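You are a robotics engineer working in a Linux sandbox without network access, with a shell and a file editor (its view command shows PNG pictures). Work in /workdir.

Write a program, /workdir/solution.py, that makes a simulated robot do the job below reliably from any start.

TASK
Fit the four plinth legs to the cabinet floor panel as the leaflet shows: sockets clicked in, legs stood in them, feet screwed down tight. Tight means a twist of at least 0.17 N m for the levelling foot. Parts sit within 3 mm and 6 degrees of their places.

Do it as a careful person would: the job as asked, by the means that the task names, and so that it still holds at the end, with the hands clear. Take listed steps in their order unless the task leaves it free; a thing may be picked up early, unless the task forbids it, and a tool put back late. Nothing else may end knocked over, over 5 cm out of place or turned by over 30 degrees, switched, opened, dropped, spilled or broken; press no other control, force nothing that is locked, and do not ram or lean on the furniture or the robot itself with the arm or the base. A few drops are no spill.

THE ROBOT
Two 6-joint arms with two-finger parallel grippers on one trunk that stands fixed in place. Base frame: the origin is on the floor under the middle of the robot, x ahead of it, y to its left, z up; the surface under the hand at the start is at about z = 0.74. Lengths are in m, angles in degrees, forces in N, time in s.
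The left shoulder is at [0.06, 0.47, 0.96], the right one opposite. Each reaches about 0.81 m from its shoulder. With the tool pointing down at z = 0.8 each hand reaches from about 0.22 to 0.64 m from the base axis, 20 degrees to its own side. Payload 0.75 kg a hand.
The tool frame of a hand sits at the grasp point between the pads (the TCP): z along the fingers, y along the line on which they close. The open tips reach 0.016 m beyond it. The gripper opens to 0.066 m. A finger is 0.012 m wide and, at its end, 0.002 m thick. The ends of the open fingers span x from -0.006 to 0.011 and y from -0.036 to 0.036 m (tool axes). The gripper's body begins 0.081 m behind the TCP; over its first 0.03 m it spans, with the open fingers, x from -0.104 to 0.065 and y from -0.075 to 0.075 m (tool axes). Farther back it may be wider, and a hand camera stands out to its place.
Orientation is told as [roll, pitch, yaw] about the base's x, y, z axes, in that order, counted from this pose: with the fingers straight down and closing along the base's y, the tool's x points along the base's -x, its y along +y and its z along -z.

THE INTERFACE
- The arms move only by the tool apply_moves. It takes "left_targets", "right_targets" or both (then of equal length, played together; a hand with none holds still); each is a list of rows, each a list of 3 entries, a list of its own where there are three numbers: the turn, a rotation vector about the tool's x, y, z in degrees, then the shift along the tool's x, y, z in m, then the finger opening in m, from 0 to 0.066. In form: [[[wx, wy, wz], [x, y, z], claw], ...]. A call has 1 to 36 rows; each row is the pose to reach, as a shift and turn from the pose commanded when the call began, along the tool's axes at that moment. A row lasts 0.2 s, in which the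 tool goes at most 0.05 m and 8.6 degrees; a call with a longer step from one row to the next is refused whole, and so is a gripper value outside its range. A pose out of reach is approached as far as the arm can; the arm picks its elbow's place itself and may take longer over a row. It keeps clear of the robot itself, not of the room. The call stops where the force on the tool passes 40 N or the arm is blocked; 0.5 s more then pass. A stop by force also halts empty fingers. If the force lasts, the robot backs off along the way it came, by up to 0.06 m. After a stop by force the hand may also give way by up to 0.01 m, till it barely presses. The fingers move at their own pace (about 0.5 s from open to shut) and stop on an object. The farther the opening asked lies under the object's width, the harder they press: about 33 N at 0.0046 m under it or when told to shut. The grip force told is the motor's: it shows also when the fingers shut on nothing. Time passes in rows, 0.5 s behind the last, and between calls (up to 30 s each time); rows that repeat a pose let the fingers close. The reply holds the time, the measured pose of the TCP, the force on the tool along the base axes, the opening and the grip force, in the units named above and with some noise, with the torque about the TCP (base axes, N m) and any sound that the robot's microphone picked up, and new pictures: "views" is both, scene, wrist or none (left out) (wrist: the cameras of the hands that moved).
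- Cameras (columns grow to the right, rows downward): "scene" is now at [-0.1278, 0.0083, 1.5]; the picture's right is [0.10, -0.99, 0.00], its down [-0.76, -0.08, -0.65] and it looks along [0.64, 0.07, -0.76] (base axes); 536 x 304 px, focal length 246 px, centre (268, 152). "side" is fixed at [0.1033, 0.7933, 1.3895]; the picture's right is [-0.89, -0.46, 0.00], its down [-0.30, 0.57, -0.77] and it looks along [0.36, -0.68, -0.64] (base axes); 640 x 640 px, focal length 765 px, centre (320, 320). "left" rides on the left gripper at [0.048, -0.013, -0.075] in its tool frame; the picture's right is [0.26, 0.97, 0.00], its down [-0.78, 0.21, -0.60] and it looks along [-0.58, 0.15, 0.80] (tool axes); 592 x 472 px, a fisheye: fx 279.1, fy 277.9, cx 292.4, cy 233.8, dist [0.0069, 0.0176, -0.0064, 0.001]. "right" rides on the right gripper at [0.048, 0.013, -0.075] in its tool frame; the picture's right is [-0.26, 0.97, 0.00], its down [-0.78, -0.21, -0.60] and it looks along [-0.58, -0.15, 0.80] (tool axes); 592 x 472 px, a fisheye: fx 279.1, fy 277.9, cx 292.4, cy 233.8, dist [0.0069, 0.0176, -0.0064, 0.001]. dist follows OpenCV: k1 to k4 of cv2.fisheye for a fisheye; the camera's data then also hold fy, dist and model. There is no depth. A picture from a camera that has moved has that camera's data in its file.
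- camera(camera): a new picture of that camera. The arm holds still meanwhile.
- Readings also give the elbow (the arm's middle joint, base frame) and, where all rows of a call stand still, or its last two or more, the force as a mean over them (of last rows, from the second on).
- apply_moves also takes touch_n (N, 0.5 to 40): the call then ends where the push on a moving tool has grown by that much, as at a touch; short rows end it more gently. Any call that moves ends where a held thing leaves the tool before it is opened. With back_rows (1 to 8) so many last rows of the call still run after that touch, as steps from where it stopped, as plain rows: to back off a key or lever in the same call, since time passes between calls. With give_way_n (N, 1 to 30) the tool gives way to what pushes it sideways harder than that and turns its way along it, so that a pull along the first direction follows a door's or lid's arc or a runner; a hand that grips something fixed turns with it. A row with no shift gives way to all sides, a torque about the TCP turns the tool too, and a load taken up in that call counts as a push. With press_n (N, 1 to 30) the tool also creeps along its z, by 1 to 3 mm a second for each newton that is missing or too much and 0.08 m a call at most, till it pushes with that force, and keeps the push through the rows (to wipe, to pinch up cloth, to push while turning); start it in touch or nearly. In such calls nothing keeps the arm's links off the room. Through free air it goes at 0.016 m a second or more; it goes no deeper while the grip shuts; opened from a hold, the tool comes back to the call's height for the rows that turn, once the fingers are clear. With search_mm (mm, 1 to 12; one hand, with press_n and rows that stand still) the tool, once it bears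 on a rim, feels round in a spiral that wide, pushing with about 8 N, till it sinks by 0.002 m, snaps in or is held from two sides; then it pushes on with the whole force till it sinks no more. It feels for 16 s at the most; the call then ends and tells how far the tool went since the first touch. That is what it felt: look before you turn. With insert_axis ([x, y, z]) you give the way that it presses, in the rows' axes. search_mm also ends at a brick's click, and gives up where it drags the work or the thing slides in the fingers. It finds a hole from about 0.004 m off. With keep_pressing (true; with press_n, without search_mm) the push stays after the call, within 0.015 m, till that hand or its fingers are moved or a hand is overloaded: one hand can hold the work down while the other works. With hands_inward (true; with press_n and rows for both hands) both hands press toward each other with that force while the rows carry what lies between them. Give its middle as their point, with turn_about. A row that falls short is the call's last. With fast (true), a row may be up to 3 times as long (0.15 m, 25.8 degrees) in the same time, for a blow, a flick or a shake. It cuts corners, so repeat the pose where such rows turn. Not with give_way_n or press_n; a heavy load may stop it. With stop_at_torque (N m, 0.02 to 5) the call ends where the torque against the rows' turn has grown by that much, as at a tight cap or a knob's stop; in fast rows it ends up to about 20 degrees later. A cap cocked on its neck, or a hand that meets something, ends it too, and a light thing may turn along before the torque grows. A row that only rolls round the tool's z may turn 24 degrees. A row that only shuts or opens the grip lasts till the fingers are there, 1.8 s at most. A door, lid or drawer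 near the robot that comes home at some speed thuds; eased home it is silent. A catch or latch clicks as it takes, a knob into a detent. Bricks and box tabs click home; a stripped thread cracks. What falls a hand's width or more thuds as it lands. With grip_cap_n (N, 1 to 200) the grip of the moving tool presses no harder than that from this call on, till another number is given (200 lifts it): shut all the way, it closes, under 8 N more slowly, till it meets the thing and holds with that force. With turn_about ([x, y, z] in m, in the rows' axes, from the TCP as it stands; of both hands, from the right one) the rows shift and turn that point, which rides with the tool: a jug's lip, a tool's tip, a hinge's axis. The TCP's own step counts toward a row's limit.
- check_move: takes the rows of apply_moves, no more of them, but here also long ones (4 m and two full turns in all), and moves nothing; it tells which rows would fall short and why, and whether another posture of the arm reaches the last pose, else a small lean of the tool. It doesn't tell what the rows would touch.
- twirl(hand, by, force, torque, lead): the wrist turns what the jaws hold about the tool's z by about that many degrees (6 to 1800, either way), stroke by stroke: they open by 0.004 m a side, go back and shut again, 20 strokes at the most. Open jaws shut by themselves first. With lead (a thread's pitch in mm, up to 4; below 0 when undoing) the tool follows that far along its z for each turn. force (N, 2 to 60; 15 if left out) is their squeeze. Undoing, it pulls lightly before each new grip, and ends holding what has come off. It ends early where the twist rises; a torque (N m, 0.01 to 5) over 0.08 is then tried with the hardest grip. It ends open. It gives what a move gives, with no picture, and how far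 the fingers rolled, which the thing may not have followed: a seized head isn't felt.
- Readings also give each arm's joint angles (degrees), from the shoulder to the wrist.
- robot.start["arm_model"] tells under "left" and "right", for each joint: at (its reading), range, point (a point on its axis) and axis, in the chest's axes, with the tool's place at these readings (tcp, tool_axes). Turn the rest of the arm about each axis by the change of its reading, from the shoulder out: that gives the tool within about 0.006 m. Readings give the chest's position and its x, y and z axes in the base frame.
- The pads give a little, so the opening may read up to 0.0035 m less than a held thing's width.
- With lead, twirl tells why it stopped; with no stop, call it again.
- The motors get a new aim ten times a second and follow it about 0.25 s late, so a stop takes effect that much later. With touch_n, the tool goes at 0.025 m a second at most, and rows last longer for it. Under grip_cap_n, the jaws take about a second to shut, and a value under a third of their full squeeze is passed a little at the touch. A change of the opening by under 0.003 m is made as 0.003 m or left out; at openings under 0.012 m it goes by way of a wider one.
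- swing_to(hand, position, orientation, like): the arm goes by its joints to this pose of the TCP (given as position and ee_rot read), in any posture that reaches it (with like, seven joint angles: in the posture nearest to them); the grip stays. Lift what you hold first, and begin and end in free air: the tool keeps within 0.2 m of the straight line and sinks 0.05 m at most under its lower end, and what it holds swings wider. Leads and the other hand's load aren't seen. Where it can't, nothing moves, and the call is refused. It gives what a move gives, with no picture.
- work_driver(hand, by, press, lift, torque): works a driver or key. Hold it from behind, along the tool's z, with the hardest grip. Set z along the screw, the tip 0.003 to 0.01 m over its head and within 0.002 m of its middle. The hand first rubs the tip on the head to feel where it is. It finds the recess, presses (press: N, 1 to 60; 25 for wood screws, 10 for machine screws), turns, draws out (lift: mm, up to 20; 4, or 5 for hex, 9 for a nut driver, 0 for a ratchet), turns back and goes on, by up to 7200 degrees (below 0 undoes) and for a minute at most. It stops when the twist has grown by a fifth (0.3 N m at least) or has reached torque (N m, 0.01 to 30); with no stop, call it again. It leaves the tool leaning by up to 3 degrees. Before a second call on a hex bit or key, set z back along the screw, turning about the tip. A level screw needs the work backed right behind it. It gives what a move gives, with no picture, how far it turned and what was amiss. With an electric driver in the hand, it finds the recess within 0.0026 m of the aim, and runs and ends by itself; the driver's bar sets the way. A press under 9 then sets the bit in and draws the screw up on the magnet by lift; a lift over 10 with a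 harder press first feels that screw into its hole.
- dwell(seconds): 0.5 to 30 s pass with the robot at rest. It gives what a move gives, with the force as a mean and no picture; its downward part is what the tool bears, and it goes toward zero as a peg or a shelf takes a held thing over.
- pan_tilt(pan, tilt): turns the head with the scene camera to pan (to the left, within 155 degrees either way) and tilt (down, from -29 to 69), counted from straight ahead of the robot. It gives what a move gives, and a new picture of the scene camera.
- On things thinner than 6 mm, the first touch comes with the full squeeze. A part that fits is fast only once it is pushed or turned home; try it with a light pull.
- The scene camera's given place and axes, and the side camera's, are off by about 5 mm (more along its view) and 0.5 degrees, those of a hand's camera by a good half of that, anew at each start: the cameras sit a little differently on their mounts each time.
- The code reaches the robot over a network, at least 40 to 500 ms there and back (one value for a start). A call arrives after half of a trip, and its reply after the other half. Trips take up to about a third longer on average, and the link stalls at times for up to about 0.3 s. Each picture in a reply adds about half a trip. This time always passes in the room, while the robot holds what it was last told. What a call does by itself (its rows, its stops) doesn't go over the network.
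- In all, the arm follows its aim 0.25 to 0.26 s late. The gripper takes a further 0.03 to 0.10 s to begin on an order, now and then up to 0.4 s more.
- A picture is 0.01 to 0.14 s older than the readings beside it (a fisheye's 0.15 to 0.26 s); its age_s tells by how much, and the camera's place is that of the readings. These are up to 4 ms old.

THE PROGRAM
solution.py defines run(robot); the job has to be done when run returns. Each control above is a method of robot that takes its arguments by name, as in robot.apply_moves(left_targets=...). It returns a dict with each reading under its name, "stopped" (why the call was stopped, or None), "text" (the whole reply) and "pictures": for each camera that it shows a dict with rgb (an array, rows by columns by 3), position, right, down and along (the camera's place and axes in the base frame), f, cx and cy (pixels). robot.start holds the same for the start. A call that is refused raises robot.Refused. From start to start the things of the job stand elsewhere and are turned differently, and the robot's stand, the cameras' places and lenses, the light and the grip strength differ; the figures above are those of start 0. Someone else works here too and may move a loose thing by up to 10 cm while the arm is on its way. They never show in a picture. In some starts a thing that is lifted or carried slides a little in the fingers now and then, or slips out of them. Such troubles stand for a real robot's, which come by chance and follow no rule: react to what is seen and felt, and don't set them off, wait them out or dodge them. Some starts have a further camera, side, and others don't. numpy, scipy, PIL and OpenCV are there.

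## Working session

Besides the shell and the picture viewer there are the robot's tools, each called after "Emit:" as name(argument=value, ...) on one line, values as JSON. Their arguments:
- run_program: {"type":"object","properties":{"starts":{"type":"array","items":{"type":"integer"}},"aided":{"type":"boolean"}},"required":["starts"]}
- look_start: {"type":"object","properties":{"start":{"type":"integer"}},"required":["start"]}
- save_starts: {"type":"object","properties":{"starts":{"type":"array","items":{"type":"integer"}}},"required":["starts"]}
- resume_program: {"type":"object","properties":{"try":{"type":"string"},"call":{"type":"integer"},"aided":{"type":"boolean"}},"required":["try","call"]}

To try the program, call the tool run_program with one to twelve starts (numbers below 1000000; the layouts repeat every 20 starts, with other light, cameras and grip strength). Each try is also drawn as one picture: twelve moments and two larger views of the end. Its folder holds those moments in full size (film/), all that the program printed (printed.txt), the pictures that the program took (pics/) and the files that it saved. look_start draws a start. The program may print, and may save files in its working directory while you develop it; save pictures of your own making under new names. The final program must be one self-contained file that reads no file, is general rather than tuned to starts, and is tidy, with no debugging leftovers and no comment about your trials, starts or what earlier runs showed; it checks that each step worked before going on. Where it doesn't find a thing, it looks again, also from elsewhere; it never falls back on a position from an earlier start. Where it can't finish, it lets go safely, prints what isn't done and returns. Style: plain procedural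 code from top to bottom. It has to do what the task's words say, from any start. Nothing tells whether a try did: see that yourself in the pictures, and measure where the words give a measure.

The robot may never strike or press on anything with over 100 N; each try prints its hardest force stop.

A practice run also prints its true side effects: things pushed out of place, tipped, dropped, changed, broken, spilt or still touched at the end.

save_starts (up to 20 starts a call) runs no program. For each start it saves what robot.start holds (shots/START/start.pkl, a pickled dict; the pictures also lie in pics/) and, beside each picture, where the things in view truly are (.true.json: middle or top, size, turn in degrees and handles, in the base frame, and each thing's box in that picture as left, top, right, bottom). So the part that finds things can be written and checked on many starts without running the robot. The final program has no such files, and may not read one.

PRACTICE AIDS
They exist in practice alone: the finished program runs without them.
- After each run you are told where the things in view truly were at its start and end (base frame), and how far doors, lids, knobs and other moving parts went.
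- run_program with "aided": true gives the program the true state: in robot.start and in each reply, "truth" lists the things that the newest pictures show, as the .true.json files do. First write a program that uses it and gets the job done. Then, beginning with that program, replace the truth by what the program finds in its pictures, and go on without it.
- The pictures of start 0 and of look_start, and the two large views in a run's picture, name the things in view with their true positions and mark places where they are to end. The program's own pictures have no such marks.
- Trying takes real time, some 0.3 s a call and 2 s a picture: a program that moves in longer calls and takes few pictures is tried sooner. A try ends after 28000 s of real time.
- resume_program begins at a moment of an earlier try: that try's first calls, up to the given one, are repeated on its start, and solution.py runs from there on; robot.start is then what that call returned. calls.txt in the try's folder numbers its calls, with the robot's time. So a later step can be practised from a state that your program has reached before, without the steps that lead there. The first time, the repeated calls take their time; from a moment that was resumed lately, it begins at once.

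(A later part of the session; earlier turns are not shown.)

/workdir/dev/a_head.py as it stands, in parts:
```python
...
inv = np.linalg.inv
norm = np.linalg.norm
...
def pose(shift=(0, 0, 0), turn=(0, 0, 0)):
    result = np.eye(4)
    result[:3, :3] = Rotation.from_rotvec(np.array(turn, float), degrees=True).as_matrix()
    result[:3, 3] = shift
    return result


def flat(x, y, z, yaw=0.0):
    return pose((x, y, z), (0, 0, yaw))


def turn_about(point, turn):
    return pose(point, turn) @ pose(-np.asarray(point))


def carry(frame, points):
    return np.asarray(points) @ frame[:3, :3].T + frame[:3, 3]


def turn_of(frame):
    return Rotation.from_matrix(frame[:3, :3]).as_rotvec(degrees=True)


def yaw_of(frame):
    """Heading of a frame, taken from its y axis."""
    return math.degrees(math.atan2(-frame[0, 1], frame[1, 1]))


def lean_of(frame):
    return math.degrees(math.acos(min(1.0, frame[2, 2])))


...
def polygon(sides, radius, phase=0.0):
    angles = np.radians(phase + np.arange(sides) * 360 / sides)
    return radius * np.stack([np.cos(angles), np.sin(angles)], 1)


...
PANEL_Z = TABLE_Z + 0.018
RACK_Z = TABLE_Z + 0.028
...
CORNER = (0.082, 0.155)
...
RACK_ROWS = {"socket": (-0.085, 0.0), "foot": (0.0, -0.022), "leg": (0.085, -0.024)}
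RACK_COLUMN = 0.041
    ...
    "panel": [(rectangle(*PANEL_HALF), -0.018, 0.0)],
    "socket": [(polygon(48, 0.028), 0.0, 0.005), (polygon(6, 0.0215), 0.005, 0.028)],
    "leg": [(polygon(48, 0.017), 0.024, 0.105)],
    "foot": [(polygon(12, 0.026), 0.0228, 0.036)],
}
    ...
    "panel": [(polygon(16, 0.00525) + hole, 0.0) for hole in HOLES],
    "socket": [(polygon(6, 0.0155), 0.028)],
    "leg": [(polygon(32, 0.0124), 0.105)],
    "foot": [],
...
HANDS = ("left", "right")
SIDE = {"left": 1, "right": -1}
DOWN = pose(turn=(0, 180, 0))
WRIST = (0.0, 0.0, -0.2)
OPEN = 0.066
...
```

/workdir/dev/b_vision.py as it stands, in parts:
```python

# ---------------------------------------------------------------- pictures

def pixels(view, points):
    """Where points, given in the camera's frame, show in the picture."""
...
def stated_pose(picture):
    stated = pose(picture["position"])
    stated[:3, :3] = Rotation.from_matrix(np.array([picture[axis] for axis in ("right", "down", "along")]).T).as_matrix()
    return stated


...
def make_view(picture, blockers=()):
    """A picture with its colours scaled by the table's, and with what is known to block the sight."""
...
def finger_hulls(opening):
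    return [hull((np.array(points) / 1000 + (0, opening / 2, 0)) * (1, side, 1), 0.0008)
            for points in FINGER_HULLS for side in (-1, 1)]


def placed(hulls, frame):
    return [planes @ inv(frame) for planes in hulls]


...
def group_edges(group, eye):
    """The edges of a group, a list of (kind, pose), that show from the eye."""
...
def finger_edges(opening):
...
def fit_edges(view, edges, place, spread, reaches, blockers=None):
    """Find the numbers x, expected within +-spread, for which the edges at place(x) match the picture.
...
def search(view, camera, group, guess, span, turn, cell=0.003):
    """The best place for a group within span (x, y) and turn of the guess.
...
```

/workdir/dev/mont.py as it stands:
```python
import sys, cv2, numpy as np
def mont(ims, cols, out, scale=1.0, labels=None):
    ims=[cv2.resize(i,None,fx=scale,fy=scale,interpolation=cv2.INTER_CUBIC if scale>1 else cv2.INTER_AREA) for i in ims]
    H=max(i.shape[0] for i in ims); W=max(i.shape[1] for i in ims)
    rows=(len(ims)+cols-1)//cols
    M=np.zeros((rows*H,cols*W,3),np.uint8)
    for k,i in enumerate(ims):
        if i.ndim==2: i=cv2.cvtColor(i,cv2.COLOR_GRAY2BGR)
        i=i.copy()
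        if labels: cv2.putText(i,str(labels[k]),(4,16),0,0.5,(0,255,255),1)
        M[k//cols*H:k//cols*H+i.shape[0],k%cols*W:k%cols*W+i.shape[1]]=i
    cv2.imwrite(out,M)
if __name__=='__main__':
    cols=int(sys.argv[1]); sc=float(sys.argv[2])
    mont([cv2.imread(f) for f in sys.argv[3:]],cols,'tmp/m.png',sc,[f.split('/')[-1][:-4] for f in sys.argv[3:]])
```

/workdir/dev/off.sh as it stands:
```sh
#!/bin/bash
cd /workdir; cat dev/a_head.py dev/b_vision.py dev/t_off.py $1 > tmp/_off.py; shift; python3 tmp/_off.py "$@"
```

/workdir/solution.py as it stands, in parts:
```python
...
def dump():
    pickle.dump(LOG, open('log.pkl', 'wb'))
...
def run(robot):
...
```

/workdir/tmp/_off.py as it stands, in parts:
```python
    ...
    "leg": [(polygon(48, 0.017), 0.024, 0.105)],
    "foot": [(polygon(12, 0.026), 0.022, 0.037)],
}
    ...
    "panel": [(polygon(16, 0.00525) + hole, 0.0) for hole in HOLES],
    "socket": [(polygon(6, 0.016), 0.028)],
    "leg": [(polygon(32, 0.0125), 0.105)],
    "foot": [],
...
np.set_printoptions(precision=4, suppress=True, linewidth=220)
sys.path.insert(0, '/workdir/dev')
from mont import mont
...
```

```bash
cd /workdir; rm -rf runs/002_start0; python3 - <<'E'
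import re
s=open('dev/a_head.py').read()
s=s.replace('''[(polygon(48, 0.028), 0.0, 0.005), (polygon(6, 0.0215), 0.005, 0.028)]''','''[(polygon(48, 0.028), 0.0, 0.005), (polygon(6, 0.0215), 0.005, 0.028)]''')
s=s.replace('''"foot": [(polygon(12, 0.026), 0.022, 0.037)],''','''"foot": [(polygon(12, 0.026), 0.0228, 0.036)],''')
s=s.replace('''[(polygon(6, 0.016), 0.028)]''','''[(polygon(6, 0.0155), 0.028)]''')
s=s.replace('''[(polygon(32, 0.0125), 0.105)]''','''[(polygon(32, 0.0124), 0.105)]''')
open('dev/a_head.py','w').write(s)
E
python3 - <<'E'
import pickle
L=pickle.load(open('/workdir/runs/005_start0/log.pkl','rb'))
for tag,a,r in L[1:60]:
    if a and 'h' in a:
        h=a['h']; print(tag,h,[round(float(x)*1e3,1) for x in a['dp']],[round(float(x),1) for x in a['dw']],len(a['rows']),r['time'],r[h+'_position'],r[h+'_ee_rot'],r[h+'_force'])
print(L[5][2]['text'])
E
```

```text
rel left [-49.4, 99.3, -42.9] [-0.5, -0.9, 0.1] 3 1.2 [0.3317, 0.3993, 0.9701] [0.0, 0.1, -0.1] [1.5, -0.3, 0.2]
rel right [89.7, -35.4, -101.2] [1.4, -0.8, 8.6] 4 2.5 [0.4378, -0.0709, 0.9077] [0.6, -0.7, 8.4] [0.5, 0.0, 1.1]
base right [1.2, -2.1, -67.7] [-0.7, 0.6, 0.6] 2 3.5 [0.4379, -0.0706, 0.8413] [0.2, 0.2, 9.6] [0.7, 1.2, 0.3]
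base right [1.1, -2.4, -1.3] [-0.2, -0.2, -0.6] 1 4.3 [0.4398, -0.0729, 0.8389] [0.2, 0.1, 9.3] [-0.3, 0.7, 0.8]
grip right [0.0, 0.0, 0.0] [0.0, 0.0, 0.0] 4 5.9 [0.4396, -0.0741, 0.8356] [0.0, 0.1, 9.4] [0.0, 0.1, 1.2]
grip right [0.0, 0.0, 0.0] [0.0, 0.0, 0.0] 4 7.5 [0.4387, -0.0755, 0.8353] [-0.3, 0.5, 9.3] [-2.8, -2.3, 0.3]
grip right [0.0, 0.0, 0.0] [0.0, 0.0, 0.0] 4 9.1 [0.4392, -0.0751, 0.8351] [-0.2, 0.3, 9.3] [-0.6, -0.9, 0.1]
grip right [0.0, 0.0, 0.0] [0.0, 0.0, 0.0] 4 10.7 [0.4398, -0.0747, 0.8348] [-0.1, 0.2, 9.3] [0.5, 0.5, 0.5]
grip right [0.0, 0.0, 0.0] [0.0, 0.0, 0.0] 4 12.5 [0.4387, -0.0767, 0.8335] [-0.7, 0.6, 9.2] [-1.7, -0.5, 1.0]
roll right [0.0, 0.0, 0.0] [0.0, 0.0, -40.0] 7 14.6 [0.4391, -0.0751, 0.8333] [-0.4, 0.3, -30.2] [0.9, 0.7, 0.2]
roll right [0.0, 0.0, 0.0] [0.0, 0.0, -40.0] 7 16.6 [0.4399, -0.0747, 0.8325] [-0.5, 0.6, -70.6] [-0.5, 0.7, 0.5]
roll right [0.0, 0.0, 0.0] [0.0, 0.0, 40.0] 7 18.6 [0.4394, -0.0757, 0.8329] [-0.3, 0.8, -31.2] [-2.2, -1.6, -0.1]
roll right [0.0, 0.0, 0.0] [0.0, 0.0, 40.0] 7 20.6 [0.4408, -0.0777, 0.8339] [-0.7, 1.1, 8.7] [-3.8, -3.6, -0.8]
roll right [0.0, 0.0, 0.0] [0.0, 0.0, 40.0] 7 22.6 [0.444, -0.0774, 0.8328] [-0.8, 0.5, 48.3] [1.0, 1.1, 0.9]
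roll right [0.0, 0.0, 0.0] [0.0, 0.0, 40.0] 7 24.6 [0.4432, -0.0782, 0.8289] [-0.4, 1.0, 88.4] [2.2, 0.2, -0.3]
roll right [0.0, 0.0, 0.0] [0.0, 0.0, -40.0] 8 26.8 [0.4399, -0.0784, 0.8296] [-0.3, 1.2, 49.3] [-2.0, -1.7, -0.5]
roll right [0.0, 0.0, 0.0] [0.0, 0.0, -40.0] 8 29.0 [0.4388, -0.0759, 0.8305] [-0.3, 1.0, 9.4] [-1.6, -1.9, -0.1]
small right [2.0, 0.0, 0.0] [0.0, 0.0, 0.0] 2 30.0 [0.4398, -0.0755, 0.8329] [-0.3, 1.0, 9.3] [-3.3, -3.4, -0.4]
small right [2.0, 0.0, 0.0] [0.0, 0.0, 0.0] 2 31.0 [0.4421, -0.0752, 0.8329] [-0.3, 0.9, 9.2] [-2.3, -2.1, 0.7]
small right [2.0, 0.0, 0.0] [0.0, 0.0, 0.0] 2 32.0 [0.4446, -0.0759, 0.8324] [-0.2, 0.9, 9.0] [-3.0, -3.8, 0.3]
small right [2.0, 0.0, 0.0] [0.0, 0.0, 0.0] 2 33.0 [0.4459, -0.0755, 0.8327] [-0.3, 1.0, 8.9] [-3.1, -2.6, 0.2]
small right [-2.0, 0.0, 0.0] [0.0, 0.0, 0.0] 2 34.0 [0.446, -0.0755, 0.8327] [-0.2, 0.9, 8.9] [-0.1, -0.2, 0.2]
small right [-2.0, 0.0, 0.0] [0.0, 0.0, 0.0] 2 35.0 [0.4455, -0.0758, 0.8306] [-0.2, 0.9, 8.9] [1.9, 2.0, 1.0]
small right [-2.0, 0.0, 0.0] [0.0, 0.0, 0.0] 2 36.0 [0.4451, -0.0765, 0.8297] [-0.3, 1.0, 8.9] [1.4, 0.9, -0.4]
small right [-2.0, 0.0, 0.0] [0.0, 0.0, 0.0] 2 37.0 [0.4431, -0.0781, 0.826] [-0.6, 1.4, 8.9] [3.4, 3.5, -0.4]
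small right [0.0, 2.0, 0.0] [0.0, 0.0, 0.0] 2 38.0 [0.4424, -0.0775, 0.8259] [-0.6, 1.4, 8.8] [-0.4, -0.3, -0.3]
small right [0.0, 2.0, 0.0] [0.0, 0.0, 0.0] 2 39.0 [0.4422, -0.0767, 0.8275] [-0.6, 1.4, 8.8] [-1.4, -3.5, -0.8]
small right [0.0, 2.0, 0.0] [0.0, 0.0, 0.0] 2 40.0 [0.4434, -0.0737, 0.8318] [-0.3, 1.0, 8.8] [-2.9, -3.5, 0.3]
small right [0.0, 2.0, 0.0] [0.0, 0.0, 0.0] 2 41.0 [0.4428, -0.0715, 0.8332] [-0.3, 1.0, 8.9] [-3.8, -3.1, 0.8]
small right [0.0, -2.0, 0.0] [0.0, 0.0, 0.0] 2 42.0 [0.443, -0.0712, 0.8331] [-0.2, 0.9, 8.9] [0.2, -0.3, 0.4]
small right [0.0, -2.0, 0.0] [0.0, 0.0, 0.0] 2 43.0 [0.4423, -0.0718, 0.8304] [-0.2, 0.9, 8.9] [1.1, 2.4, -0.2]
small right [0.0, -2.0, 0.0] [0.0, 0.0, 0.0] 2 44.0 [0.4406, -0.0738, 0.8267] [-0.5, 1.3, 8.8] [3.1, 3.4, -0.2]
small right [0.0, -2.0, 0.0] [0.0, 0.0, 0.0] 2 45.0 [0.4389, -0.0753, 0.824] [-0.7, 1.5, 8.8] [2.9, 3.1, -1.2]
small right [0.0, 0.0, 2.0] [0.0, 0.0, 0.0] 2 46.0 [0.4387, -0.0756, 0.8242] [-0.8, 1.6, 8.8] [2.5, 3.1, -1.1]
small right [0.0, 0.0, 2.0] [0.0, 0.0, 0.0] 2 47.0 [0.4381, -0.0761, 0.8242] [-0.9, 1.8, 8.8] [2.2, 3.0, -1.4]
small right [0.0, 0.0, 2.0] [0.0, 0.0, 0.0] 2 48.1 [0.4381, -0.0764, 0.8264] [-0.8, 1.7, 8.8] [3.5, 2.8, -0.8]
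small right [0.0, 0.0, 2.0] [0.0, 0.0, 0.0] 2 49.1 [0.4378, -0.0768, 0.8277] [-0.9, 1.8, 8.8] [2.9, 1.9, -0.4]
small right [0.0, 0.0, -2.0] [0.0, 0.0, 0.0] 2 50.1 [0.4379, -0.0768, 0.828] [-0.9, 1.8, 8.8] [0.7, 0.8, -0.5]
small right [0.0, 0.0, -2.0] [0.0, 0.0, 0.0] 2 51.1 [0.4383, -0.0765, 0.8282] [-0.8, 1.7, 8.8] [1.7, 1.4, 0.4]
small right [0.0, 0.0, -2.0] [0.0, 0.0, 0.0] 2 52.1 [0.4392, -0.0757, 0.8283] [-0.6, 1.4, 8.8] [1.9, 1.4, -0.3]
small right [0.0, 0.0, -2.0] [0.0, 0.0, 0.0] 2 53.1 [0.4397, -0.0752, 0.8283] [-0.5, 1.3, 8.8] [0.3, 1.1, 0.0]
big right [-0.7, 2.2, -28.3] [0.7, -1.2, 0.2] 2 54.1 [0.4434, -0.0715, 0.8107] [1.1, -0.9, 8.9] [-0.3, 0.5, 0.3]
big right [75.6, -1.5, 29.3] [-1.2, 0.7, 0.1] 4 55.4 [0.5095, -0.0722, 0.8344] [0.0, 0.0, 9.0] [-3.1, -2.7, 0.9]
big right [-70.5, 99.2, 5.6] [0.0, 0.0, 0.0] 5 56.2 [0.4966, -0.0599, 0.8328] [-0.3, 0.4, 9.4] [-2.6, -2.4, -0.2]
big right [-87.6, 86.9, 37.2] [0.4, -0.3, -0.4] 5 57.4 [0.4495, -0.0168, 0.8503] [-0.3, 0.2, 9.6] [-0.6, -1.5, 1.4]
big right [-40.5, -56.2, 89.7] [0.3, -0.1, -0.6] 4 59.0 [0.4089, -0.0738, 0.9302] [-0.5, 0.0, 8.8] [4.6, 4.7, 0.6]
big right [30.1, 0.8, -90.2] [0.5, 0.1, 0.2] 4 60.4 [0.4388, -0.0734, 0.853] [0.3, -0.4, 8.7] [-2.2, -2.5, -0.4]
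rel right [0.2, 0.4, 87.0] [-0.3, 0.4, -8.7] 3 61.6 [0.4378, -0.0735, 0.9205] [-0.9, 1.1, 0.4] [0.1, -0.5, -0.8]
rel right [-107.8, -326.5, 49.5] [0.9, -1.1, -0.4] 9 63.9 [0.3334, -0.3972, 0.9739] [1.9, -0.8, -0.5] [1.3, 0.6, 0.1]
rel left [109.3, -212.9, -69.7] [0.2, 0.0, 9.1] 7 65.9 [0.4394, 0.1904, 0.8986] [0.2, 0.0, 8.8] [-2.4, 1.6, -0.1]
base left [-0.4, -3.4, -58.6] [-0.2, -0.0, 0.2] 2 67.0 [0.4433, 0.1844, 0.8446] [-0.3, -0.4, 9.3] [0.5, -0.5, 0.9]
base left [-4.3, 2.6, -4.6] [0.2, 0.4, -0.3] 1 67.8 [0.4395, 0.1872, 0.8388] [0.3, -0.2, 9.3] [0.2, -1.0, 0.8]
grip left [0.0, 0.0, 0.0] [0.0, 0.0, 0.0] 4 69.4 [0.4391, 0.1873, 0.8385] [0.3, -0.1, 9.3] [-0.2, 0.4, 0.8]
grip left [0.0, 0.0, 0.0] [0.0, 0.0, 0.0] 4 70.8 [0.4376, 0.187, 0.8368] [0.1, 0.1, 9.0] [0.6, 0.0, 0.3]
grip left [0.0, 0.0, 0.0] [0.0, 0.0, 0.0] 4 72.4 [0.4378, 0.1878, 0.8366] [0.3, 0.0, 9.0] [-0.4, -0.7, -0.4]
grip left [0.0, 0.0, 0.0] [0.0, 0.0, 0.0] 4 74.0 [0.4369, 0.1882, 0.8366] [0.5, 0.2, 9.0] [0.4, 0.0, 0.5]
grip left [0.0, 0.0, 0.0] [0.0, 0.0, 0.0] 4 75.8 [0.4365, 0.187, 0.8366] [0.2, 0.4, 9.2] [-0.6, 1.0, 0.3]
roll left [0.0, 0.0, 0.0] [0.0, 0.0, -40.0] 7 77.8 [0.4369, 0.1878, 0.8364] [0.5, 0.4, -30.5] [-0.9, -0.5, -0.4]
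roll left [0.0, 0.0, 0.0] [0.0, 0.0, -40.0] 8 80.0 [0.4374, 0.1878, 0.8346] [0.5, 0.5, -70.4] [1.5, 0.1, -0.6]
time: 5.9
left_position: [0.3307, 0.3993, 0.9694]
left_ee_rot: [-0.1, 0.1, -0.1]
left_force: [1.5, -1.1, -0.5]
left_mean force: [1.76, -0.9, 0.03]
left_moment: [0.01, 0.02, 0.04]
left_grip_width: 0.066
left_gripper_force: 0.0
left_joint angles: [14.6, -11.9, 0.0, 120.7, 0.1, 71.3, 14.4]
left_elbow: [0.0561, 0.471, 1.2661]
right_position: [0.4396, -0.0741, 0.8356]
right_ee_rot: [0.0, 0.1, 9.4]
right_force: [0.0, 0.1, 1.2]
right_mean force: [0.36, 0.48, 0.54]
right_moment: [0.04, -0.06, 0.02]
right_grip_width: 0.05
right_gripper_force: 0.1
right_joint angles: [46.2, 47.3, 0.0, 59.0, 0.0, 73.8, 36.8]
right_elbow: [0.241, -0.2819, 1.1199]
right joints allow a turn about the tool's z of: [130.0, -210.0]
chest position: [-0.0, 0.0, 0.9602]
chest axes: [[1.0, 0.0, 0.0], [0.0, 1.0, 0.0], [0.0, 0.0, 1.0]]
head pan, tilt: [6.0, 49.6]
```

```bash
cd /workdir; cat > dev/c_arm.py <<'E'


# ---------------------------------------------------------------- moving an arm

class Stuck(Exception):
    """The job cannot go on."""


def make_arm(robot, hand):
    """What is known of an arm. Offsets, trim and mount correct its readings and are found from pictures."""
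    start, model = robot.start, robot.start["arm_model"][hand]
    chest = pose(start["chest position"])
    return {"robot": robot, "hand": hand, "model": model, "chest": chest, "shoulder": carry(chest, model["point"][1]),
            "reading": start, "opening": OPEN, "held": None, "offsets": np.zeros(7), "trim": np.zeros(3),
            "mount": inv(read_pose(start, hand)) @ stated_pose(start["pictures"][hand])}


def read_pose(reading, hand):
    result = pose(reading[hand + "_position"])
    result[:3, :3] = Rotation.from_euler("xyz", reading[hand + "_ee_rot"], degrees=True).as_matrix() @ DOWN[:3, :3]
    return result


def offset_pose(arm, reading, offsets):
    """Where the tool is at a reading if each joint stands off by its offset."""
    model, hand = arm["model"], arm["hand"]
    true_chain = read_chain = arm["chest"]
    for point, axis, at, angle, offset in zip(model["point"], np.array(model["axis"]), model["at"],
                                              reading[hand + "_joint angles"], offsets):
        read_chain = read_chain @ turn_about(point, axis * (angle - at))
        true_chain = true_chain @ turn_about(point, axis * (angle - at + offset))
    return true_chain @ inv(read_chain) @ read_pose(reading, hand)


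def trimmed(tool, trim):
    """A tool pose, leaned at the wrist about x and y and raised."""
    return pose((0, 0, trim[2])) @ turn_about(carry(tool, WRIST), (trim[0], trim[1], 0)) @ tool


def tool_pose(arm):
    return trimmed(offset_pose(arm, arm["reading"], arm["offsets"]), arm["trim"])


def grip_width(arm):
    return arm["reading"][arm["hand"] + "_grip_width"]


def stretch(arm, tool):
    return norm(carry(tool, WRIST) - arm["shoulder"])


def raised(frame, height):
    return pose((0, 0, height)) @ frame


def within_reach(arm, tool):
    """The pose, drawn toward the shoulder at the same height as far as that is needed."""
    inward = (arm["shoulder"] - carry(tool, WRIST)) * (1, 1, 0)
    while stretch(arm, tool) > LONGEST_REACH:
        tool = pose(0.003 * inward / norm(inward)) @ tool
    return tool


def rows_to(arm, target, pace=0.035, count=1):
    tool = tool_pose(arm)
    turn = turn_of(inv(tool) @ target)
    shift = read_pose(arm["reading"], arm["hand"])[:3, :3].T @ (target[:3, 3] - tool[:3, 3])
    count = min(32, max(count, math.ceil(norm(shift) / pace), math.ceil(norm(turn) / 7.5)))
    return [[(turn * k / count).tolist(), (shift * k / count).tolist(), arm["opening"]] for k in range(1, count + 1)]


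def still_rows(arm, count):
    return [[[0, 0, 0], [0, 0, 0], arm["opening"]]] * count


def play(arm, rows, views="none", **options):
    arm["reading"] = arm["robot"].apply_moves(**{arm["hand"] + "_targets": rows}, views=views, **options)
    trace_move(arm, rows, options)  # DEV
    return arm["reading"]


def move(arm, target, pace=0.035, **options):
    rows = rows_to(arm, target, pace)
    return play(arm, rows + rows[-1:], **options)


def settle(arm, target, slack=0.002, tries=5):
    """Move, and make up for what the soft joints fall short, until the tool is within the slack."""
    for _ in range(tries):
        miss = inv(tool_pose(arm)) @ target
        if norm(miss[:3, 3]) < slack and norm(turn_of(miss)) < 500 * slack:
            return
        move(arm, target)


def set_opening(arm, opening):
    arm["opening"] = opening
    play(arm, still_rows(arm, 5))


def travel(arm, target, height):
    """Go to a pose by way of a height of the TCP that clears everything."""
    tool = tool_pose(arm)
    if tool[2, 3] < height - 0.01:
        move(arm, within_reach(arm, raised(tool, height + 0.01 - tool[2, 3])))
    move(arm, within_reach(arm, raised(target, max(0.0, height - target[2, 3]))))
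    settle(arm, target, 0.005, 3)


def tool_at(place, height, yaw=0.0, tilt=0.0):
    """The tool over a place, its fingers leaning away from the robot by the tilt."""
    return place @ flat(0, 0, height, yaw) @ pose(turn=(0, 180 - tilt, 0))


def park(arm):
    travel(arm, tool_at(flat(0.27, SIDE[arm["hand"]] * 0.5, 0), 1.02), 1.0)


# ---------------------------------------------------------------- seeing with a hand's camera

def sight(arm):
    """A picture from the hand at rest, in which the fingers count as blocking the sight."""
    picture = play(arm, still_rows(arm, 2), views="wrist")["pictures"][arm["hand"]]
    return make_view(picture, placed(finger_hulls(grip_width(arm)), inv(arm["mount"])))


def camera_pose(arm):
    return tool_pose(arm) @ arm["mount"]


def fit_free(view, group, guess, spread, reaches):
    """The pose of a group in the camera's frame, with all six freedoms, and how well it fits."""
    x, count, share = fit_edges(view, lambda eye: group_edges(group, eye), lambda x: guess @ pose(x[:3], x[3:]),
                                spread, reaches)
    return guess @ pose(x[:3], x[3:]), count, share


def fit_standing(arm, view, group, guess, doubt=1.0, reaches=FINE):
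    """The place of a group that stands level, and how well it fits. A good fit also trims the arm."""
    tool = offset_pose(arm, arm["reading"], arm["offsets"])

    def place(x):
        return inv(trimmed(tool, arm["trim"] + x[3:]) @ arm["mount"]) @ guess @ flat(x[0], x[1], 0, x[2])

    spread = (0.006 * doubt, 0.006 * doubt, 2.0 * doubt, 0.6, 0.6, 0.002)
    x, count, share = fit_edges(view, lambda eye: group_edges(group, eye), place, spread, reaches)
    if share > 0.6:
        arm["trim"] = arm["trim"] + x[3:]
    return guess @ flat(x[0], x[1], 0, x[2]), count, share


def fit_mount(arm):
    """Find how the camera sits on the hand from the outline of the open fingers."""
    view, stated = sight(arm), arm["mount"]

    def mount(x):
        return pose(x[:3]) @ stated @ pose(turn=x[3:])

    x, _, share = fit_edges(view, lambda eye: finger_edges(grip_width(arm)), lambda x: inv(mount(x)),
                            [0.003] * 3 + [0.3] * 3, (24, 16, 8, 4, 2), [])
    if share > 0.7:
        arm["mount"] = mount(x)
    say(arm, "mount", x[:3] * 1e3, x[3:], share)  # DEV
    return share > 0.7


def solve_offsets(arm, looks, panel):
    """The joint offsets and the panel's place that explain the looks, each a reading and the panel as seen."""
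    def misfit(x):
        place = panel @ flat(x[7] / 100, x[8] / 100, 0, x[9])
        errors = [x / (*OFFSET_SPREAD, 10, 10, 20)]
        for reading, seen in looks:
            error = inv(offset_pose(arm, reading, x[:7])) @ place @ inv(seen) @ inv(arm["mount"])
            errors += [error[:3, 3] / 0.0015, turn_of(error) / 0.4]
        return np.concatenate(errors)

    solved = least_squares(misfit, np.zeros(10))
    x = solved.x
    return x[:7], panel @ flat(x[7] / 100, x[8] / 100, 0, x[9]), float(np.abs(solved.fun[10:]).max())
E
cat > dev/z_dev.py <<'E'


# DEV-only helpers
import pickle as _pickle
np.set_printoptions(precision=2, suppress=True, linewidth=200)
LOG, FITS, MARK = [], [], {"calls": 0}
VERBOSE = True


class Recorder:
    def __init__(self, robot):
        self._robot, self.start, self.Refused = robot, robot.start, robot.Refused
        LOG.append(("start", {}, self._strip(robot.start)))

    def _strip(self, r):
        r = dict(r)
        if r.get("pictures"):
            r["pictures"] = {c: {k: v for k, v in p.items() if k != "rgb"} for c, p in r["pictures"].items()}
        return r

    def __getattr__(self, name):
        def call(**kw):
            r = getattr(self._robot, name)(**kw)
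            MARK["calls"] += 1
            MARK["last"] = r
            if r.get("truth"):
                MARK["truth"] = r["truth"]
            LOG.append((name, kw, self._strip(r)))
            return r
        return call


def dump_log():
    if not MARK.get("replay"):
        _pickle.dump(LOG, open("log.pkl", "wb"))


def trace_fit(view, rows, targets, weight, err, frame):
    if MARK.get("replay"):
        FITS.append((MARK["calls"], view, rows, targets, weight, err, frame))


def _fmt(v):
    if isinstance(v, (float, np.floating)):
        return f"{v:.2f}"
    if isinstance(v, np.ndarray):
        if v.shape == (4, 4):
            return f"<{v[0,3]*1e3:.1f} {v[1,3]*1e3:.1f} {v[2,3]*1e3:.1f} yaw {yaw_of(v):.1f} lean {lean_of(v):.1f}>"
        return "[" + " ".join(f"{x:.1f}" for x in v) + "]"
    return str(v)


def say(arm, *what):
    print(f"{MARK['calls']:4d} {arm['hand'][0].upper() if arm else '-'}", *[_fmt(w) for w in what])


def trace_move(arm, rows, options):
    r, h = arm["reading"], arm["hand"]
    if r["stopped"] or options or MARK.get("moves"):
        t = tool_pose(arm)
        say(arm, "   move", len(rows), np.array(rows[-1][1]) * 1e3, options or "", "->", t[:3, 3] * 1e3, turn_of(t @ DOWN), "F", np.array(r[h + "_force"]), "g", round(grip_width(arm) * 1e3, 1), r["stopped"] or "", extra_text(r))


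def extra_text(r):
    return " | ".join(l for l in r["text"].split("\n") if l and not l.startswith(("left", "right", "chest", "head", "time", "stopped")))[:260]


def say_truth(name, near):
    for t in MARK.get("truth", []):
        if name in t["name"] and norm(np.array(t["centre"][:2]) - near[:2, 3]) < 0.06:
            say(None, "   truth", t["name"], t["centre"], t["yaw"], t["tilt"], t["foot_top_z"])
E
cat > dev/build.sh <<'E'
#!/bin/bash
# dev/build.sh [final] : joins the pieces into solution.py
cd /workdir
if [ "$1" = final ]; then cat dev/a_head.py dev/b_vision.py dev/c_arm.py dev/d_task.py | grep -v '# DEV' > solution.py
else cat dev/a_head.py dev/b_vision.py dev/c_arm.py dev/d_task.py dev/z_dev.py $1 > solution.py; fi
python3 -c "import ast;ast.parse(open('/workdir/solution.py').read())"
E
chmod +x dev/build.sh
cat > dev/replay.py <<'E'
"""python3 dev/replay.py RUN [--now] [CALL[,CALL..] ...] : replays a run's log through its (or the present) program and draws the fits at those calls."""
import sys, pickle, types, cv2, numpy as np
sys.path.insert(0, '/workdir/dev')
from mont import mont
class Done(BaseException): pass
def replay(run, now=False, upto=None, quiet=False, moves=False):
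    L = pickle.load(open(f'/workdir/runs/{run}/log.pkl', 'rb'))
    def full(i):
        r = dict(L[i][2])
        if r.get('pictures'):
            r['pictures'] = {c: dict(p, rgb=cv2.imread(f'/workdir/runs/{run}/pics/{i:03d}_{c}.png')[..., ::-1]) for c, p in r['pictures'].items()}
        return r
    class Robot:
        class Refused(Exception): pass
        def __init__(s): s.start = full(0); s.i = 0
        def __getattr__(s, name):
            def call(**kw):
                s.i += 1
                if s.i >= len(L) or (upto and s.i > upto): raise Done()
                if L[s.i][0] != name or L[s.i][1].get('views') != kw.get('views'): print('DIVERGED at', s.i, name, L[s.i][0]); raise Done()
                return full(s.i)
            return call
    m = types.ModuleType('sol')
    exec(compile(open('/workdir/solution.py' if now else f'/workdir/runs/{run}/solution.py').read(), 'sol', 'exec'), m.__dict__)
    m.MARK['replay'] = True; m.MARK['moves'] = moves
    if quiet: m.say = lambda *a: None
    try: m.run(Robot())
    except Done: pass
    return m, L
def draw(m, fits, zoom=2, gamma=0.6):
    view = fits[0][1]
    im = (255 * (view['rgb'][..., ::-1] / 255.) ** gamma).astype(np.uint8)
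    im = cv2.resize(im, None, fx=zoom, fy=zoom, interpolation=cv2.INTER_CUBIC)
    for _, view, rows, targets, weight, err, frame in fits:
        for q, w, e in zip(m.pixels(view, m.carry(frame, rows[:, :3])), weight, err):
            cv2.circle(im, tuple(int(v) for v in ((q + 0.5) * zoom - 0.5) * 16), 8 * zoom, (255, 0, 0) if w == 0 else (0, 255, 0) if abs(e) < 1 else (0, 0, 255), -1, cv2.LINE_AA, 4)
    return im
if __name__ == '__main__':
    args = [a for a in sys.argv[2:] if not a.startswith('--')]
    calls = [int(a) for a in args]
    m, L = replay(sys.argv[1], '--now' in sys.argv, max(calls) if calls else None, quiet='--say' not in sys.argv and bool(calls), moves='--moves' in sys.argv)
    ims = []
    for c in calls:
        fits = [f for f in m.FITS if f[0] == c]
        if '--last' in sys.argv: fits = fits[-1:]
        if '--crop' in sys.argv: ims.append(draw(m, fits, 3)[240:1080, 450:1350])
        else: ims.append(draw(m, fits, 2))
    if ims: mont(ims, 1 if len(ims) == 1 else 2 if len(ims) <= 4 else 3, '/workdir/tmp/m.png', 1.0 if len(ims) == 1 else 0.62 if len(ims) <= 4 else 0.5, calls)
E
cat >> dev/a_head.py <<'E'

LONGEST_REACH = 0.59
OFFSET_SPREAD = (0.7, 0.8, 0.1, 1.0, 3.0, 2.0, 3.0)
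WIDE, FINE = (32, 20, 12, 6, 3, 2), (14, 8, 4, 2, 2)
E
python3 - <<'E'
import pickle,json,numpy as np
for s in range(20):
    t={}
    for c in ['scene','left','right','side']:
        try:
            for x in json.load(open(f'/workdir/shots/{s}/pics/000_{c}.true.json'))['things']: t[(x['name'],tuple(x['centre']))]=x
        except FileNotFoundError: pass
    st=pickle.load(open(f'/workdir/shots/{s}/start.pkl','rb'))
    P=[x for x in t.values() if 'panel' in x['name']][0]; R=sorted([x for x in t.values() if 'rack' in x['name']],key=lambda x:-x['centre'][1])
    print(s,P['centre'][:2],P['yaw']+90,[(r['centre'][:2],r['yaw']+90) for r in R],st['left_position'],st['right_position'],set(x['name'] for x in t.values())-{'cabinet floor panel','parts rack','plinth leg','leg socket','levelling foot'})
E
```

```text
0 [0.529, 0.057] 9.0 [([0.465, 0.421], -17.0), ([0.468, -0.308], 13.0)] [0.3794, 0.3007, 1.0129] [0.3496, -0.0371, 1.0011] set()
1 [0.505, 0.046] 9.0 [([0.502, 0.417], -23.0)] [0.3387, 0.2444, 1.0312] [0.284, -0.0474, 1.0428] set()
2 [0.506, 0.053] -2.0 [([0.553, 0.407], 8.0)] [0.4297, 0.3702, 1.039] [0.2828, -0.0582, 1.0646] set()
3 [0.463, 0.045] -4.0 [([0.478, 0.413], 12.0), ([0.51, -0.333], 7.0)] [0.3702, 0.3122, 1.0191] [0.3485, -0.0477, 0.9998] set()
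4 [0.481, 0.043] -5.0 [([0.564, 0.376], 0.0), ([0.478, -0.318], -2.0)] [0.413, 0.3481, 1.0244] [0.2841, -0.0499, 1.0527] set()
5 [0.5, 0.036] -6.0 [([0.444, 0.433], -23.0), ([0.431, -0.324], -4.0)] [0.3671, 0.3549, 1.0189] [0.2847, -0.0444, 1.045] set()
6 [0.468, 0.055] -11.0 [([0.577, 0.427], 7.0), ([0.415, -0.327], 2.0)] [0.3977, 0.3131, 1.0577] [0.3508, -0.0159, 0.9973] set()
7 [0.53, 0.029] -2.0 [([0.577, 0.421], -14.0)] [0.347, 0.2343, 1.0283] [0.2873, -0.0107, 1.0437] set()
8 [0.48, 0.042] -8.0 [([0.463, 0.408], -19.0), ([0.554, -0.328], -1.0)] [0.3978, 0.3824, 0.9983] [0.3505, -0.0181, 0.9788] set()
9 [0.472, 0.041] 1.0 [([0.528, 0.397], 5.0), ([0.412, -0.325], -4.0)] [0.3713, 0.3609, 0.9996] [0.2854, -0.0269, 0.9498] set()
10 [0.467, 0.057] -2.0 [([0.559, 0.403], 10.0), ([0.416, -0.313], 3.0)] [0.4298, 0.3453, 0.9898] [0.3508, -0.0238, 0.9982] set()
11 [0.526, 0.059] -5.0 [([0.461, 0.393], 4.0), ([0.524, -0.309], 0.0)] [0.3603, 0.2944, 1.0323] [0.2863, -0.0158, 0.9496] set()
12 [0.471, 0.016] 5.0 [([0.5, 0.358], 10.0), ([0.491, -0.346], 25.0)] [0.3512, 0.2265, 1.0271] [0.3437, -0.0791, 1.0093] set()
13 [0.542, 0.037] -3.0 [([0.47, 0.389], -15.0), ([0.514, -0.308], 12.0)] [0.3531, 0.2959, 1.0789] [0.3507, -0.0272, 1.0299] set()
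14 [0.507, 0.057] 8.0 [([0.471, 0.42], -1.0), ([0.475, -0.289], -5.0)] [0.3707, 0.4042, 1.0382] [0.2874, -0.007, 1.0319] set()
15 [0.501, 0.049] 8.0 [([0.498, 0.414], -2.0), ([0.477, -0.335], -7.0)] [0.3807, 0.3105, 0.9886] [0.349, -0.0428, 0.9965] set()
16 [0.534, 0.072] 2.0 [([0.453, 0.41], 7.0), ([0.525, -0.317], 22.0)] [0.4234, 0.3486, 0.9882] [0.3504, -0.0293, 1.0075] set()
17 [0.532, 0.059] -3.0 [([0.507, 0.395], 4.0)] [0.3454, 0.2843, 1.0672] [0.2851, -0.0394, 1.0734] set()
18 [0.479, 0.067] 1.0 [([0.435, 0.421], -17.0)] [0.3292, 0.2583, 1.0531] [0.2866, -0.0259, 1.0741] set()
19 [0.478, 0.042] -2.0 [([0.429, 0.428], -13.0)] [0.4323, 0.3747, 1.0663] [0.2875, -0.0104, 1.0671] set()
```

```bash
cd /workdir; cat >> dev/a_head.py <<'E'

# For each kind, above its origin: where it is gripped and where it ends. Above the panel: where its origin
# ends up and where it stands as it begins to enter.
GRIP_Z = {"socket": 0.024, "leg": 0.087, "foot": 0.041}
GRIP_WIDTH = {"socket": 0.036, "leg": 0.033, "foot": 0.049}
GRIP_YAWS = {"socket": (0, -60, 60), "leg": (0, -20, 20, -40, 40), "foot": (-15, 15, -45, 45)}
SYMMETRY = {"socket": 180, "leg": 60, "foot": 30}
SEAT_Z = {"socket": 0.0, "leg": 0.005, "foot": 0.088}
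ENTRY_Z = {"socket": 0.011, "leg": 0.028, "foot": 0.110}
CARRY_Z = {"socket": 0.91, "leg": 0.975, "foot": 0.965}
E
cat > dev/d_task.py <<'E'


# ---------------------------------------------------------------- finding the panel and the racks

def corner_place(corner, kind):
    return flat(corner[0] * CORNER[0], corner[1] * CORNER[1], SEAT_Z[kind])


def panel_group(job):
    return [("panel", np.eye(4))] + [(kind, corner_place(corner, kind)) for kind, corner in job["fitted"]]


def rack_place(kind, column):
    return flat(RACK_ROWS[kind][0], column * RACK_COLUMN, RACK_ROWS[kind][1])


def rack_group(job, hand):
    return [(kind, rack_place(kind, column)) for kind, column in job["stock"][hand]]


def survey(job):
    """Find the panel and the racks roughly with the head camera."""
    picture = job["robot"].pan_tilt(pan=0, tilt=50)["pictures"]["scene"]
    view, camera = make_view(picture), stated_pose(picture)
    job["panel"], score, _ = search(view, camera, panel_group(job), flat(0.5, 0, PANEL_Z), (0.25, 0.35), 45, 0.004)
    say(None, "survey panel", job["panel"], score)  # DEV
    for hand in HANDS:
        guess = flat(0.5, SIDE[hand] * 0.38, RACK_Z)
        job[hand], score, _ = search(view, camera, rack_group(job, hand), guess, (0.25, 0.3), 45, 0.004)
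        say(None, "survey rack", job[hand], score)  # DEV


def calibrate(job, arm):
    """Find the arm's joint offsets by looking at the panel from several poses."""
    side, looks = SIDE[arm["hand"]], []
    for x, y, height, yaw, tilt in ((-0.10, 0.15, 0.17, 0, 0), (-0.12, 0.17, 0.10, -45, 0), (-0.10, 0.14, 0.11, -15, 25),
                                    (-0.11, 0.15, 0.10, 35, 0)):
        target = tool_at(job["panel"] @ flat(x, side * y, 0), height, side * yaw, tilt)
        travel(arm, within_reach(arm, target), 0.95 if not looks else 0.0)
        if not looks:
            fit_mount(arm)
        view, camera = sight(arm), camera_pose(arm)
        guess, score, _ = search(view, camera, panel_group(job), job["panel"], (0.13, 0.13), 15, 0.004)
        seen, count, share = fit_free(view, panel_group(job), inv(camera) @ guess, [0.015] * 3 + [4] * 3, WIDE)
        looks.append((arm["reading"], seen))
        arm["offsets"], job["panel"], worst = solve_offsets(arm, looks, job["panel"])
        say(arm, "cal", score, count, share, arm["offsets"], job["panel"], worst)  # DEV


def find(job, arm, name, view, near=True):
    """Update the place of the panel or of a rack from a view; tells whether it was found."""
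    group = panel_group(job) if name == "panel" else rack_group(job, name)
    count = share = 0
    if near:
        place, count, share = fit_standing(arm, view, group, job[name])
    if share < 0.7:
        guess, score, seen = search(view, camera_pose(arm), group, job[name], (0.13, 0.13), 20)
        place, count, share = fit_standing(arm, view, group, guess, reaches=WIDE[1:])
        say(arm, " search", name, guess, score, seen)  # DEV
    say(arm, " find", name, place, count, share, "trim", arm["trim"] * (1, 1, 1e3))  # DEV
    if share >= 0.6:
        job[name] = place
    return share >= 0.6


def fit_held(arm, view):
    """Update how the held part sits in the fingers; tells whether it shows where it should."""
    kind, grip = arm["held"]
    middle = pose((0, 0, GRIP_Z[kind]))
    to_part = (inv(grip) @ np.eye(4))[:3, :3]

    def place(x):
        return inv(arm["mount"]) @ pose(x[:3], x[3:]) @ grip

    x, count, share = fit_edges(view, lambda eye: group_edges([(kind, np.eye(4))], eye), place,
                                (0.002, 0.001, 0.002, 0.6, 2.0, 0.6), FINE)
    say(arm, " held", kind, x[:3] * 1e3, x[3:], count, share)  # DEV
    if share > 0.5:
        arm["held"] = kind, pose(x[:3], x[3:]) @ grip
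    return share > 0.5


def behind_held(arm, view):
    kind, grip = arm["held"]
    return dict(view, blockers=view["blockers"] + placed(OUTER_HULLS[kind], inv(arm["mount"]) @ grip))


# ---------------------------------------------------------------- taking a part

def plan_grip(arm, kind, source, seat):
    """The most upright grip (the tool in the part's frame) that reaches both places, and the seat turned to suit."""
    options = []
    for tilt in range(15 if kind == "leg" else 0, 50, 5):
        for yaw in GRIP_YAWS[kind]:
            grip = tool_at(np.eye(4), GRIP_Z[kind], yaw, tilt)
            for spin in np.arange(-180, 180, SYMMETRY[kind]):
                goal = seat @ flat(0, 0, 0, spin)
                heading = yaw_of(goal @ grip)
                excess = max(stretch(arm, raised(frame @ grip, 0.045)) for frame in (source, goal)) - LONGEST_REACH
                if abs(heading) < 75:
                    options.append((tilt + abs(yaw) / 10 + abs(heading) / 5 + 1e4 * max(excess + 0.005, 0), grip, goal))
    return min(options, key=lambda option: option[0])[1:]


def take(job, arm, kind, column, corner):
    hand = arm["hand"]
    seat = job["panel"] @ corner_place(corner, kind)
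    grip, _ = plan_grip(arm, kind, job[hand] @ rack_place(kind, column), seat)
    say(arm, "take", kind, column, corner, turn_of(grip @ DOWN))  # DEV
    travel(arm, within_reach(arm, job[hand] @ rack_place(kind, column) @ grip @ pose((0, 0, -0.07))), 0.94)
    find(job, arm, hand, sight(arm), near=False)
    settle(arm, job[hand] @ rack_place(kind, column) @ grip @ pose((0, 0, -0.04)), 0.003)
    find(job, arm, hand, sight(arm))
    part = job[hand] @ rack_place(kind, column)
    settle(arm, part @ grip @ pose((0, 0, -0.012)), 0.003, 3)
    settle(arm, part @ grip, 0.0015, 4)
    set_opening(arm, 0.0)
    held = inv(tool_pose(arm)) @ part
    say(arm, " grasped", inv(inv(held) @ inv(grip))[:3, 3] * 1e3, turn_of(held @ grip), grip_width(arm) * 1e3)  # DEV
    arm["held"] = kind, held
    job["stock"][hand].remove((kind, column))
    for height in (0.015, 0.03, 0.045):
        move(arm, raised(part, height) @ inv(held))
    fit_held(arm, sight(arm))


# ---------------------------------------------------------------- fitting a part

def part_pose(arm):
    return tool_pose(arm) @ arm["held"][1]


def over_seat(job, arm, corner, height):
    """The tool's pose with the held part upright over its seat, its origin at a height above the panel."""
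    kind, grip = arm["held"]
    seat = job["panel"] @ corner_place(corner, kind)
    spin = arm["spin"]
    return raised(seat, height - SEAT_Z[kind]) @ flat(0, 0, 0, spin) @ inv(grip)


def look_at_seat(job, arm):
    view = sight(arm)
    return fit_held(arm, view) and find(job, arm, "panel", behind_held(arm, view))


def seat_error(job, arm, corner):
    error = inv(job["panel"] @ corner_place(corner, arm["held"][0]) @ flat(0, 0, 0, arm["spin"])) @ part_pose(arm)
    return error


def bring(job, arm, corner):
    kind, grip = arm["held"]
    options = []
    for spin in np.arange(-180, 180, SYMMETRY[kind]):
        arm["spin"] = spin
        tool = over_seat(job, arm, corner, ENTRY_Z[kind] + 0.03)
        options.append((abs(yaw_of(tool)) / 5 + 1e4 * max(stretch(arm, tool) + 0.005 - LONGEST_REACH, 0), spin))
    arm["spin"] = min(option for option in options if option[0] < 1e9)[1]
    travel(arm, over_seat(job, arm, corner, ENTRY_Z[kind] + 0.035), CARRY_Z[kind])
    look_at_seat(job, arm)
    settle(arm, over_seat(job, arm, corner, ENTRY_Z[kind] + 0.014), 0.002, 4)
    look_at_seat(job, arm)
    for gap in (0.01, 0.007, 0.005, 0.003):
        move(arm, over_seat(job, arm, corner, ENTRY_Z[kind] + gap))
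        say(arm, "  at", seat_error(job, arm, corner))  # DEV


def push_in(job, arm, corner, force, search_mm):
    axis = -arm["held"][1][:3, 2]
    play(arm, still_rows(arm, 10), press_n=force, search_mm=search_mm, insert_axis=axis.tolist())
    say(arm, "  at", seat_error(job, arm, corner))  # DEV
    look_at_seat(job, arm)
    say(arm, "  at", seat_error(job, arm, corner))  # DEV


def let_go(job, arm):
    tool = tool_pose(arm)
    set_opening(arm, OPEN)
    arm["held"] = None
    move(arm, tool @ pose((0, 0, -0.06)))


def begin(robot):
    job = {"robot": robot, "fitted": [], "arms": [make_arm(robot, hand) for hand in HANDS],
           "stock": {hand: [(kind, column) for kind in RACK_ROWS for column in (-1, 1)] for hand in HANDS}}
    for arm in job["arms"]:
        park(arm)
    survey(job)
    return job
E
cat > dev/x1.py <<'E'
def run(robot):
    robot = Recorder(robot)
    try:
        job = begin(robot)
        for arm in job["arms"]:
            side = SIDE[arm["hand"]]
            calibrate(job, arm)
            corner = (-1, side)
            for kind in ("socket", "leg", "foot"):
                take(job, arm, kind, -side, corner)
                bring(job, arm, corner)
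                push_in(job, arm, corner, 25 if kind != "foot" else 6, 3)
                where = part_pose(arm)
                if kind == "foot":
                    for k in range(3):
                        r = arm["reading"] = robot.twirl(hand=arm["hand"], by=720, lead=3, torque=0.25)
                        say(arm, "twirl", tool_pose(arm)[:3, 3] * 1e3, extra_text(r), r["stopped"])
                        sight(arm)
                let_go(job, arm)
                job["fitted"].append((kind, corner))
                find(job, arm, "panel", sight(arm))
                say_truth(kind if kind != "leg" else "plinth", where)
            park(arm)
    finally:
        dump_log()
E
dev/build.sh dev/x1.py
```

```text
(no output)
```

Emit:
run_program(starts=[3], aided=true)

```text
start 3: the program ran to its end; ended at 558 s after 251 calls; force stops 0; side effects: none; picture: runs/009_start3/film.png
truly, at the start (base frame, m): cabinet floor panel middle [0.463, 0.045, 0.749], turned -94.0 degrees; plinth leg middle [0.553, 0.471, 0.796], turned -78.0 degrees; plinth leg middle [0.59, -0.283, 0.796], turned -83.0 degrees; plinth leg middle [0.569, 0.391, 0.796], turned -78.0 degrees; plinth leg middle [0.6, -0.364, 0.796], turned -83.0 degrees; leg socket middle [0.386, 0.436, 0.776], turned -78.0 degrees; levelling foot middle [0.469, 0.453, 0.764], turned -78.0 degrees; leg socket middle [0.421, -0.303, 0.776], turned -83.0 degrees; levelling foot middle [0.506, -0.293, 0.764], turned -83.0 degrees; leg socket middle [0.403, 0.355, 0.776], turned -78.0 degrees; levelling foot middle [0.486, 0.373, 0.764], turned -78.0 degrees; leg socket middle [0.431, -0.384, 0.776], turned -83.0 degrees; levelling foot middle [0.515, -0.374, 0.764], turned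 -83.0 degrees; parts rack middle [0.478, 0.413, 0.754], turned -78.0 degrees; parts rack middle [0.51, -0.333, 0.754], turned -83.0 degrees
truly, at the end (base frame, m): cabinet floor panel middle [0.463, 0.046, 0.749], turned -95.0 degrees; plinth leg middle [0.549, 0.471, 0.796], turned -79.0 degrees; plinth leg middle [0.266, 0.061, 0.757], turned 90.0 degrees; plinth leg middle [0.394, 0.207, 0.816], turned -94.0 degrees; plinth leg middle [0.593, -0.363, 0.796], turned -82.0 degrees; leg socket middle [0.382, 0.438, 0.776], turned -79.0 degrees; levelling foot middle [0.466, 0.455, 0.764], turned -79.0 degrees; leg socket middle [0.369, -0.102, 0.768], turned -94.0 degrees; levelling foot middle [0.371, -0.102, 0.784], turned -176.0 degrees; leg socket middle [0.394, 0.207, 0.767], turned -94.0 degrees; levelling foot middle [0.394, 0.207, 0.865], turned -124.0 degrees; leg socket middle [0.425, -0.386, 0.776], turned -82.0 degrees; levelling foot middle [0.509, -0.374, 0.764], turned -82.0 degrees; parts rack middle [0.473, 0.415, 0.754], turned -79.0 degrees; parts rack middle [0.503, -0.334, 0.754], turned -82.0 degrees
t tool went since the first touch: [0.0034, -0.0011, -0.0078]
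 200 R   at <7.3 -0.4 20.8 yaw -0.5 lean 0.9>
 201 R  held leg [0.5 -0.0 -0.2] [-0.1 -3.1 0.0] 79 0.67
 201 R  search panel <461.4 -34.7 758.0 yaw -20.7 lean 0.0> 0.15 0.33
 201 R  find panel <458.9 -33.5 758.0 yaw -20.0 lean 0.0> 45 0.19 trim [-1.0 1.3 16.9]
 201 R   at <10.1 -0.0 20.8 yaw -0.6 lean 3.8>
 204 R  search panel <398.4 13.3 758.0 yaw 2.0 lean 0.0> 0.26 0.43
 204 R  find panel <423.1 7.8 758.0 yaw 1.4 lean 0.0> 261 0.56 trim [-1.0 1.3 16.9]
 204 R take foot 1 (-1, -1) [-0.0 -0.0 -15.0]
 209 R  search right <466.6 -355.2 768.0 yaw 10.2 lean 0.0> 0.87 0.94
 209 R  find right <465.8 -361.1 768.0 yaw 10.0 lean 0.0> 408 0.90 trim [-2.0 1.1 16.5]
 212 R  find right <461.9 -362.0 768.0 yaw 9.6 lean 0.0> 348 0.82 trim [-1.9 1.4 12.7]
 219 R  grasped [-1.6 1.4 -2.2] [-0.1 -0.1 -0.4] 50.00
 223 R  held foot [1.4 -1.0 -4.7] [0.1 -0.0 0.7] 48 0.89
 228 R  held foot [-0.1 -0.2 0.0] [0.1 0.4 0.8] 53 0.98
 228 R  search panel <419.4 4.3 758.0 yaw -3.4 lean 0.0> 0.26 0.66
 228 R  find panel <418.9 9.2 758.0 yaw -3.3 lean 0.0> 157 0.30 trim [-1.9 1.4 12.7]
 233 R  held foot [-0.0 -0.0 -0.0] [0.0 0.3 0.6] 48 0.91
 233 R  search panel <422.4 4.3 758.0 yaw -2.0 lean 0.0> 0.24 0.57
 233 R  find panel <433.7 6.9 758.0 yaw -1.3 lean 0.0> 222 0.51 trim [-1.9 1.4 12.7]
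 234 R   at <2.9 0.2 32.7 yaw 0.0 lean 0.4>
 235 R   at <-1.1 -0.4 27.4 yaw -0.0 lean 0.1>
 236 R   at <-1.4 -0.3 27.5 yaw -0.0 lean 0.1>
 237 R   at <-1.1 -0.1 27.6 yaw -0.0 lean 0.1>
 238 R    move 10 [0.0 0.0 0.0] {'press_n': 6, 'search_mm': 3, 'insert_axis': [0.008973365951915007, -0.0011424738620787018, 0.9999590858915012]} -> [337.0 -155.6 845.5] [0.8 -1.3 14.6] F [-0.4 0.1 0.8] g 50.00  
 238 R   at <-4.2 -0.4 -39.0 yaw -0.0 lean 1.0>
 239 R  held foot [0.1 -0.0 0.1] [-0.0 -0.3 0.3] 40 0.75
 239 R  search panel <422.4 -13.7 758.0 yaw -8.7 lean 0.0> 0.25 0.43
 239 R  find panel <417.8 -13.8 758.0 yaw -6.8 lean 0.0> 66 0.16 trim [-1.9 1.4 12.7]
 239 R   at <-4.1 -0.5 -39.3 yaw -0.3 lean 1.2>
 240 R twirl [336.8 -155.0 844.8] fingers rolled: 110.0 | strokes: 2 the grip shut on nothing
 242 R twirl [336.9 -154.8 844.6] fingers rolled: 0.0 | strokes: 0 the jaws are shut, and hold nothing
 244 R twirl [336.9 -154.7 844.6] fingers rolled: 0.0 | strokes: 0 the jaws are shut, and hold nothing
 248 R  search panel <431.4 -1.7 758.0 yaw -2.0 lean 0.0> 0.50 0.95
 248 R  find panel <430.1 2.8 758.0 yaw -1.6 lean 0.0> 527 0.60 trim [-2.4 -0.2 20.2]
```

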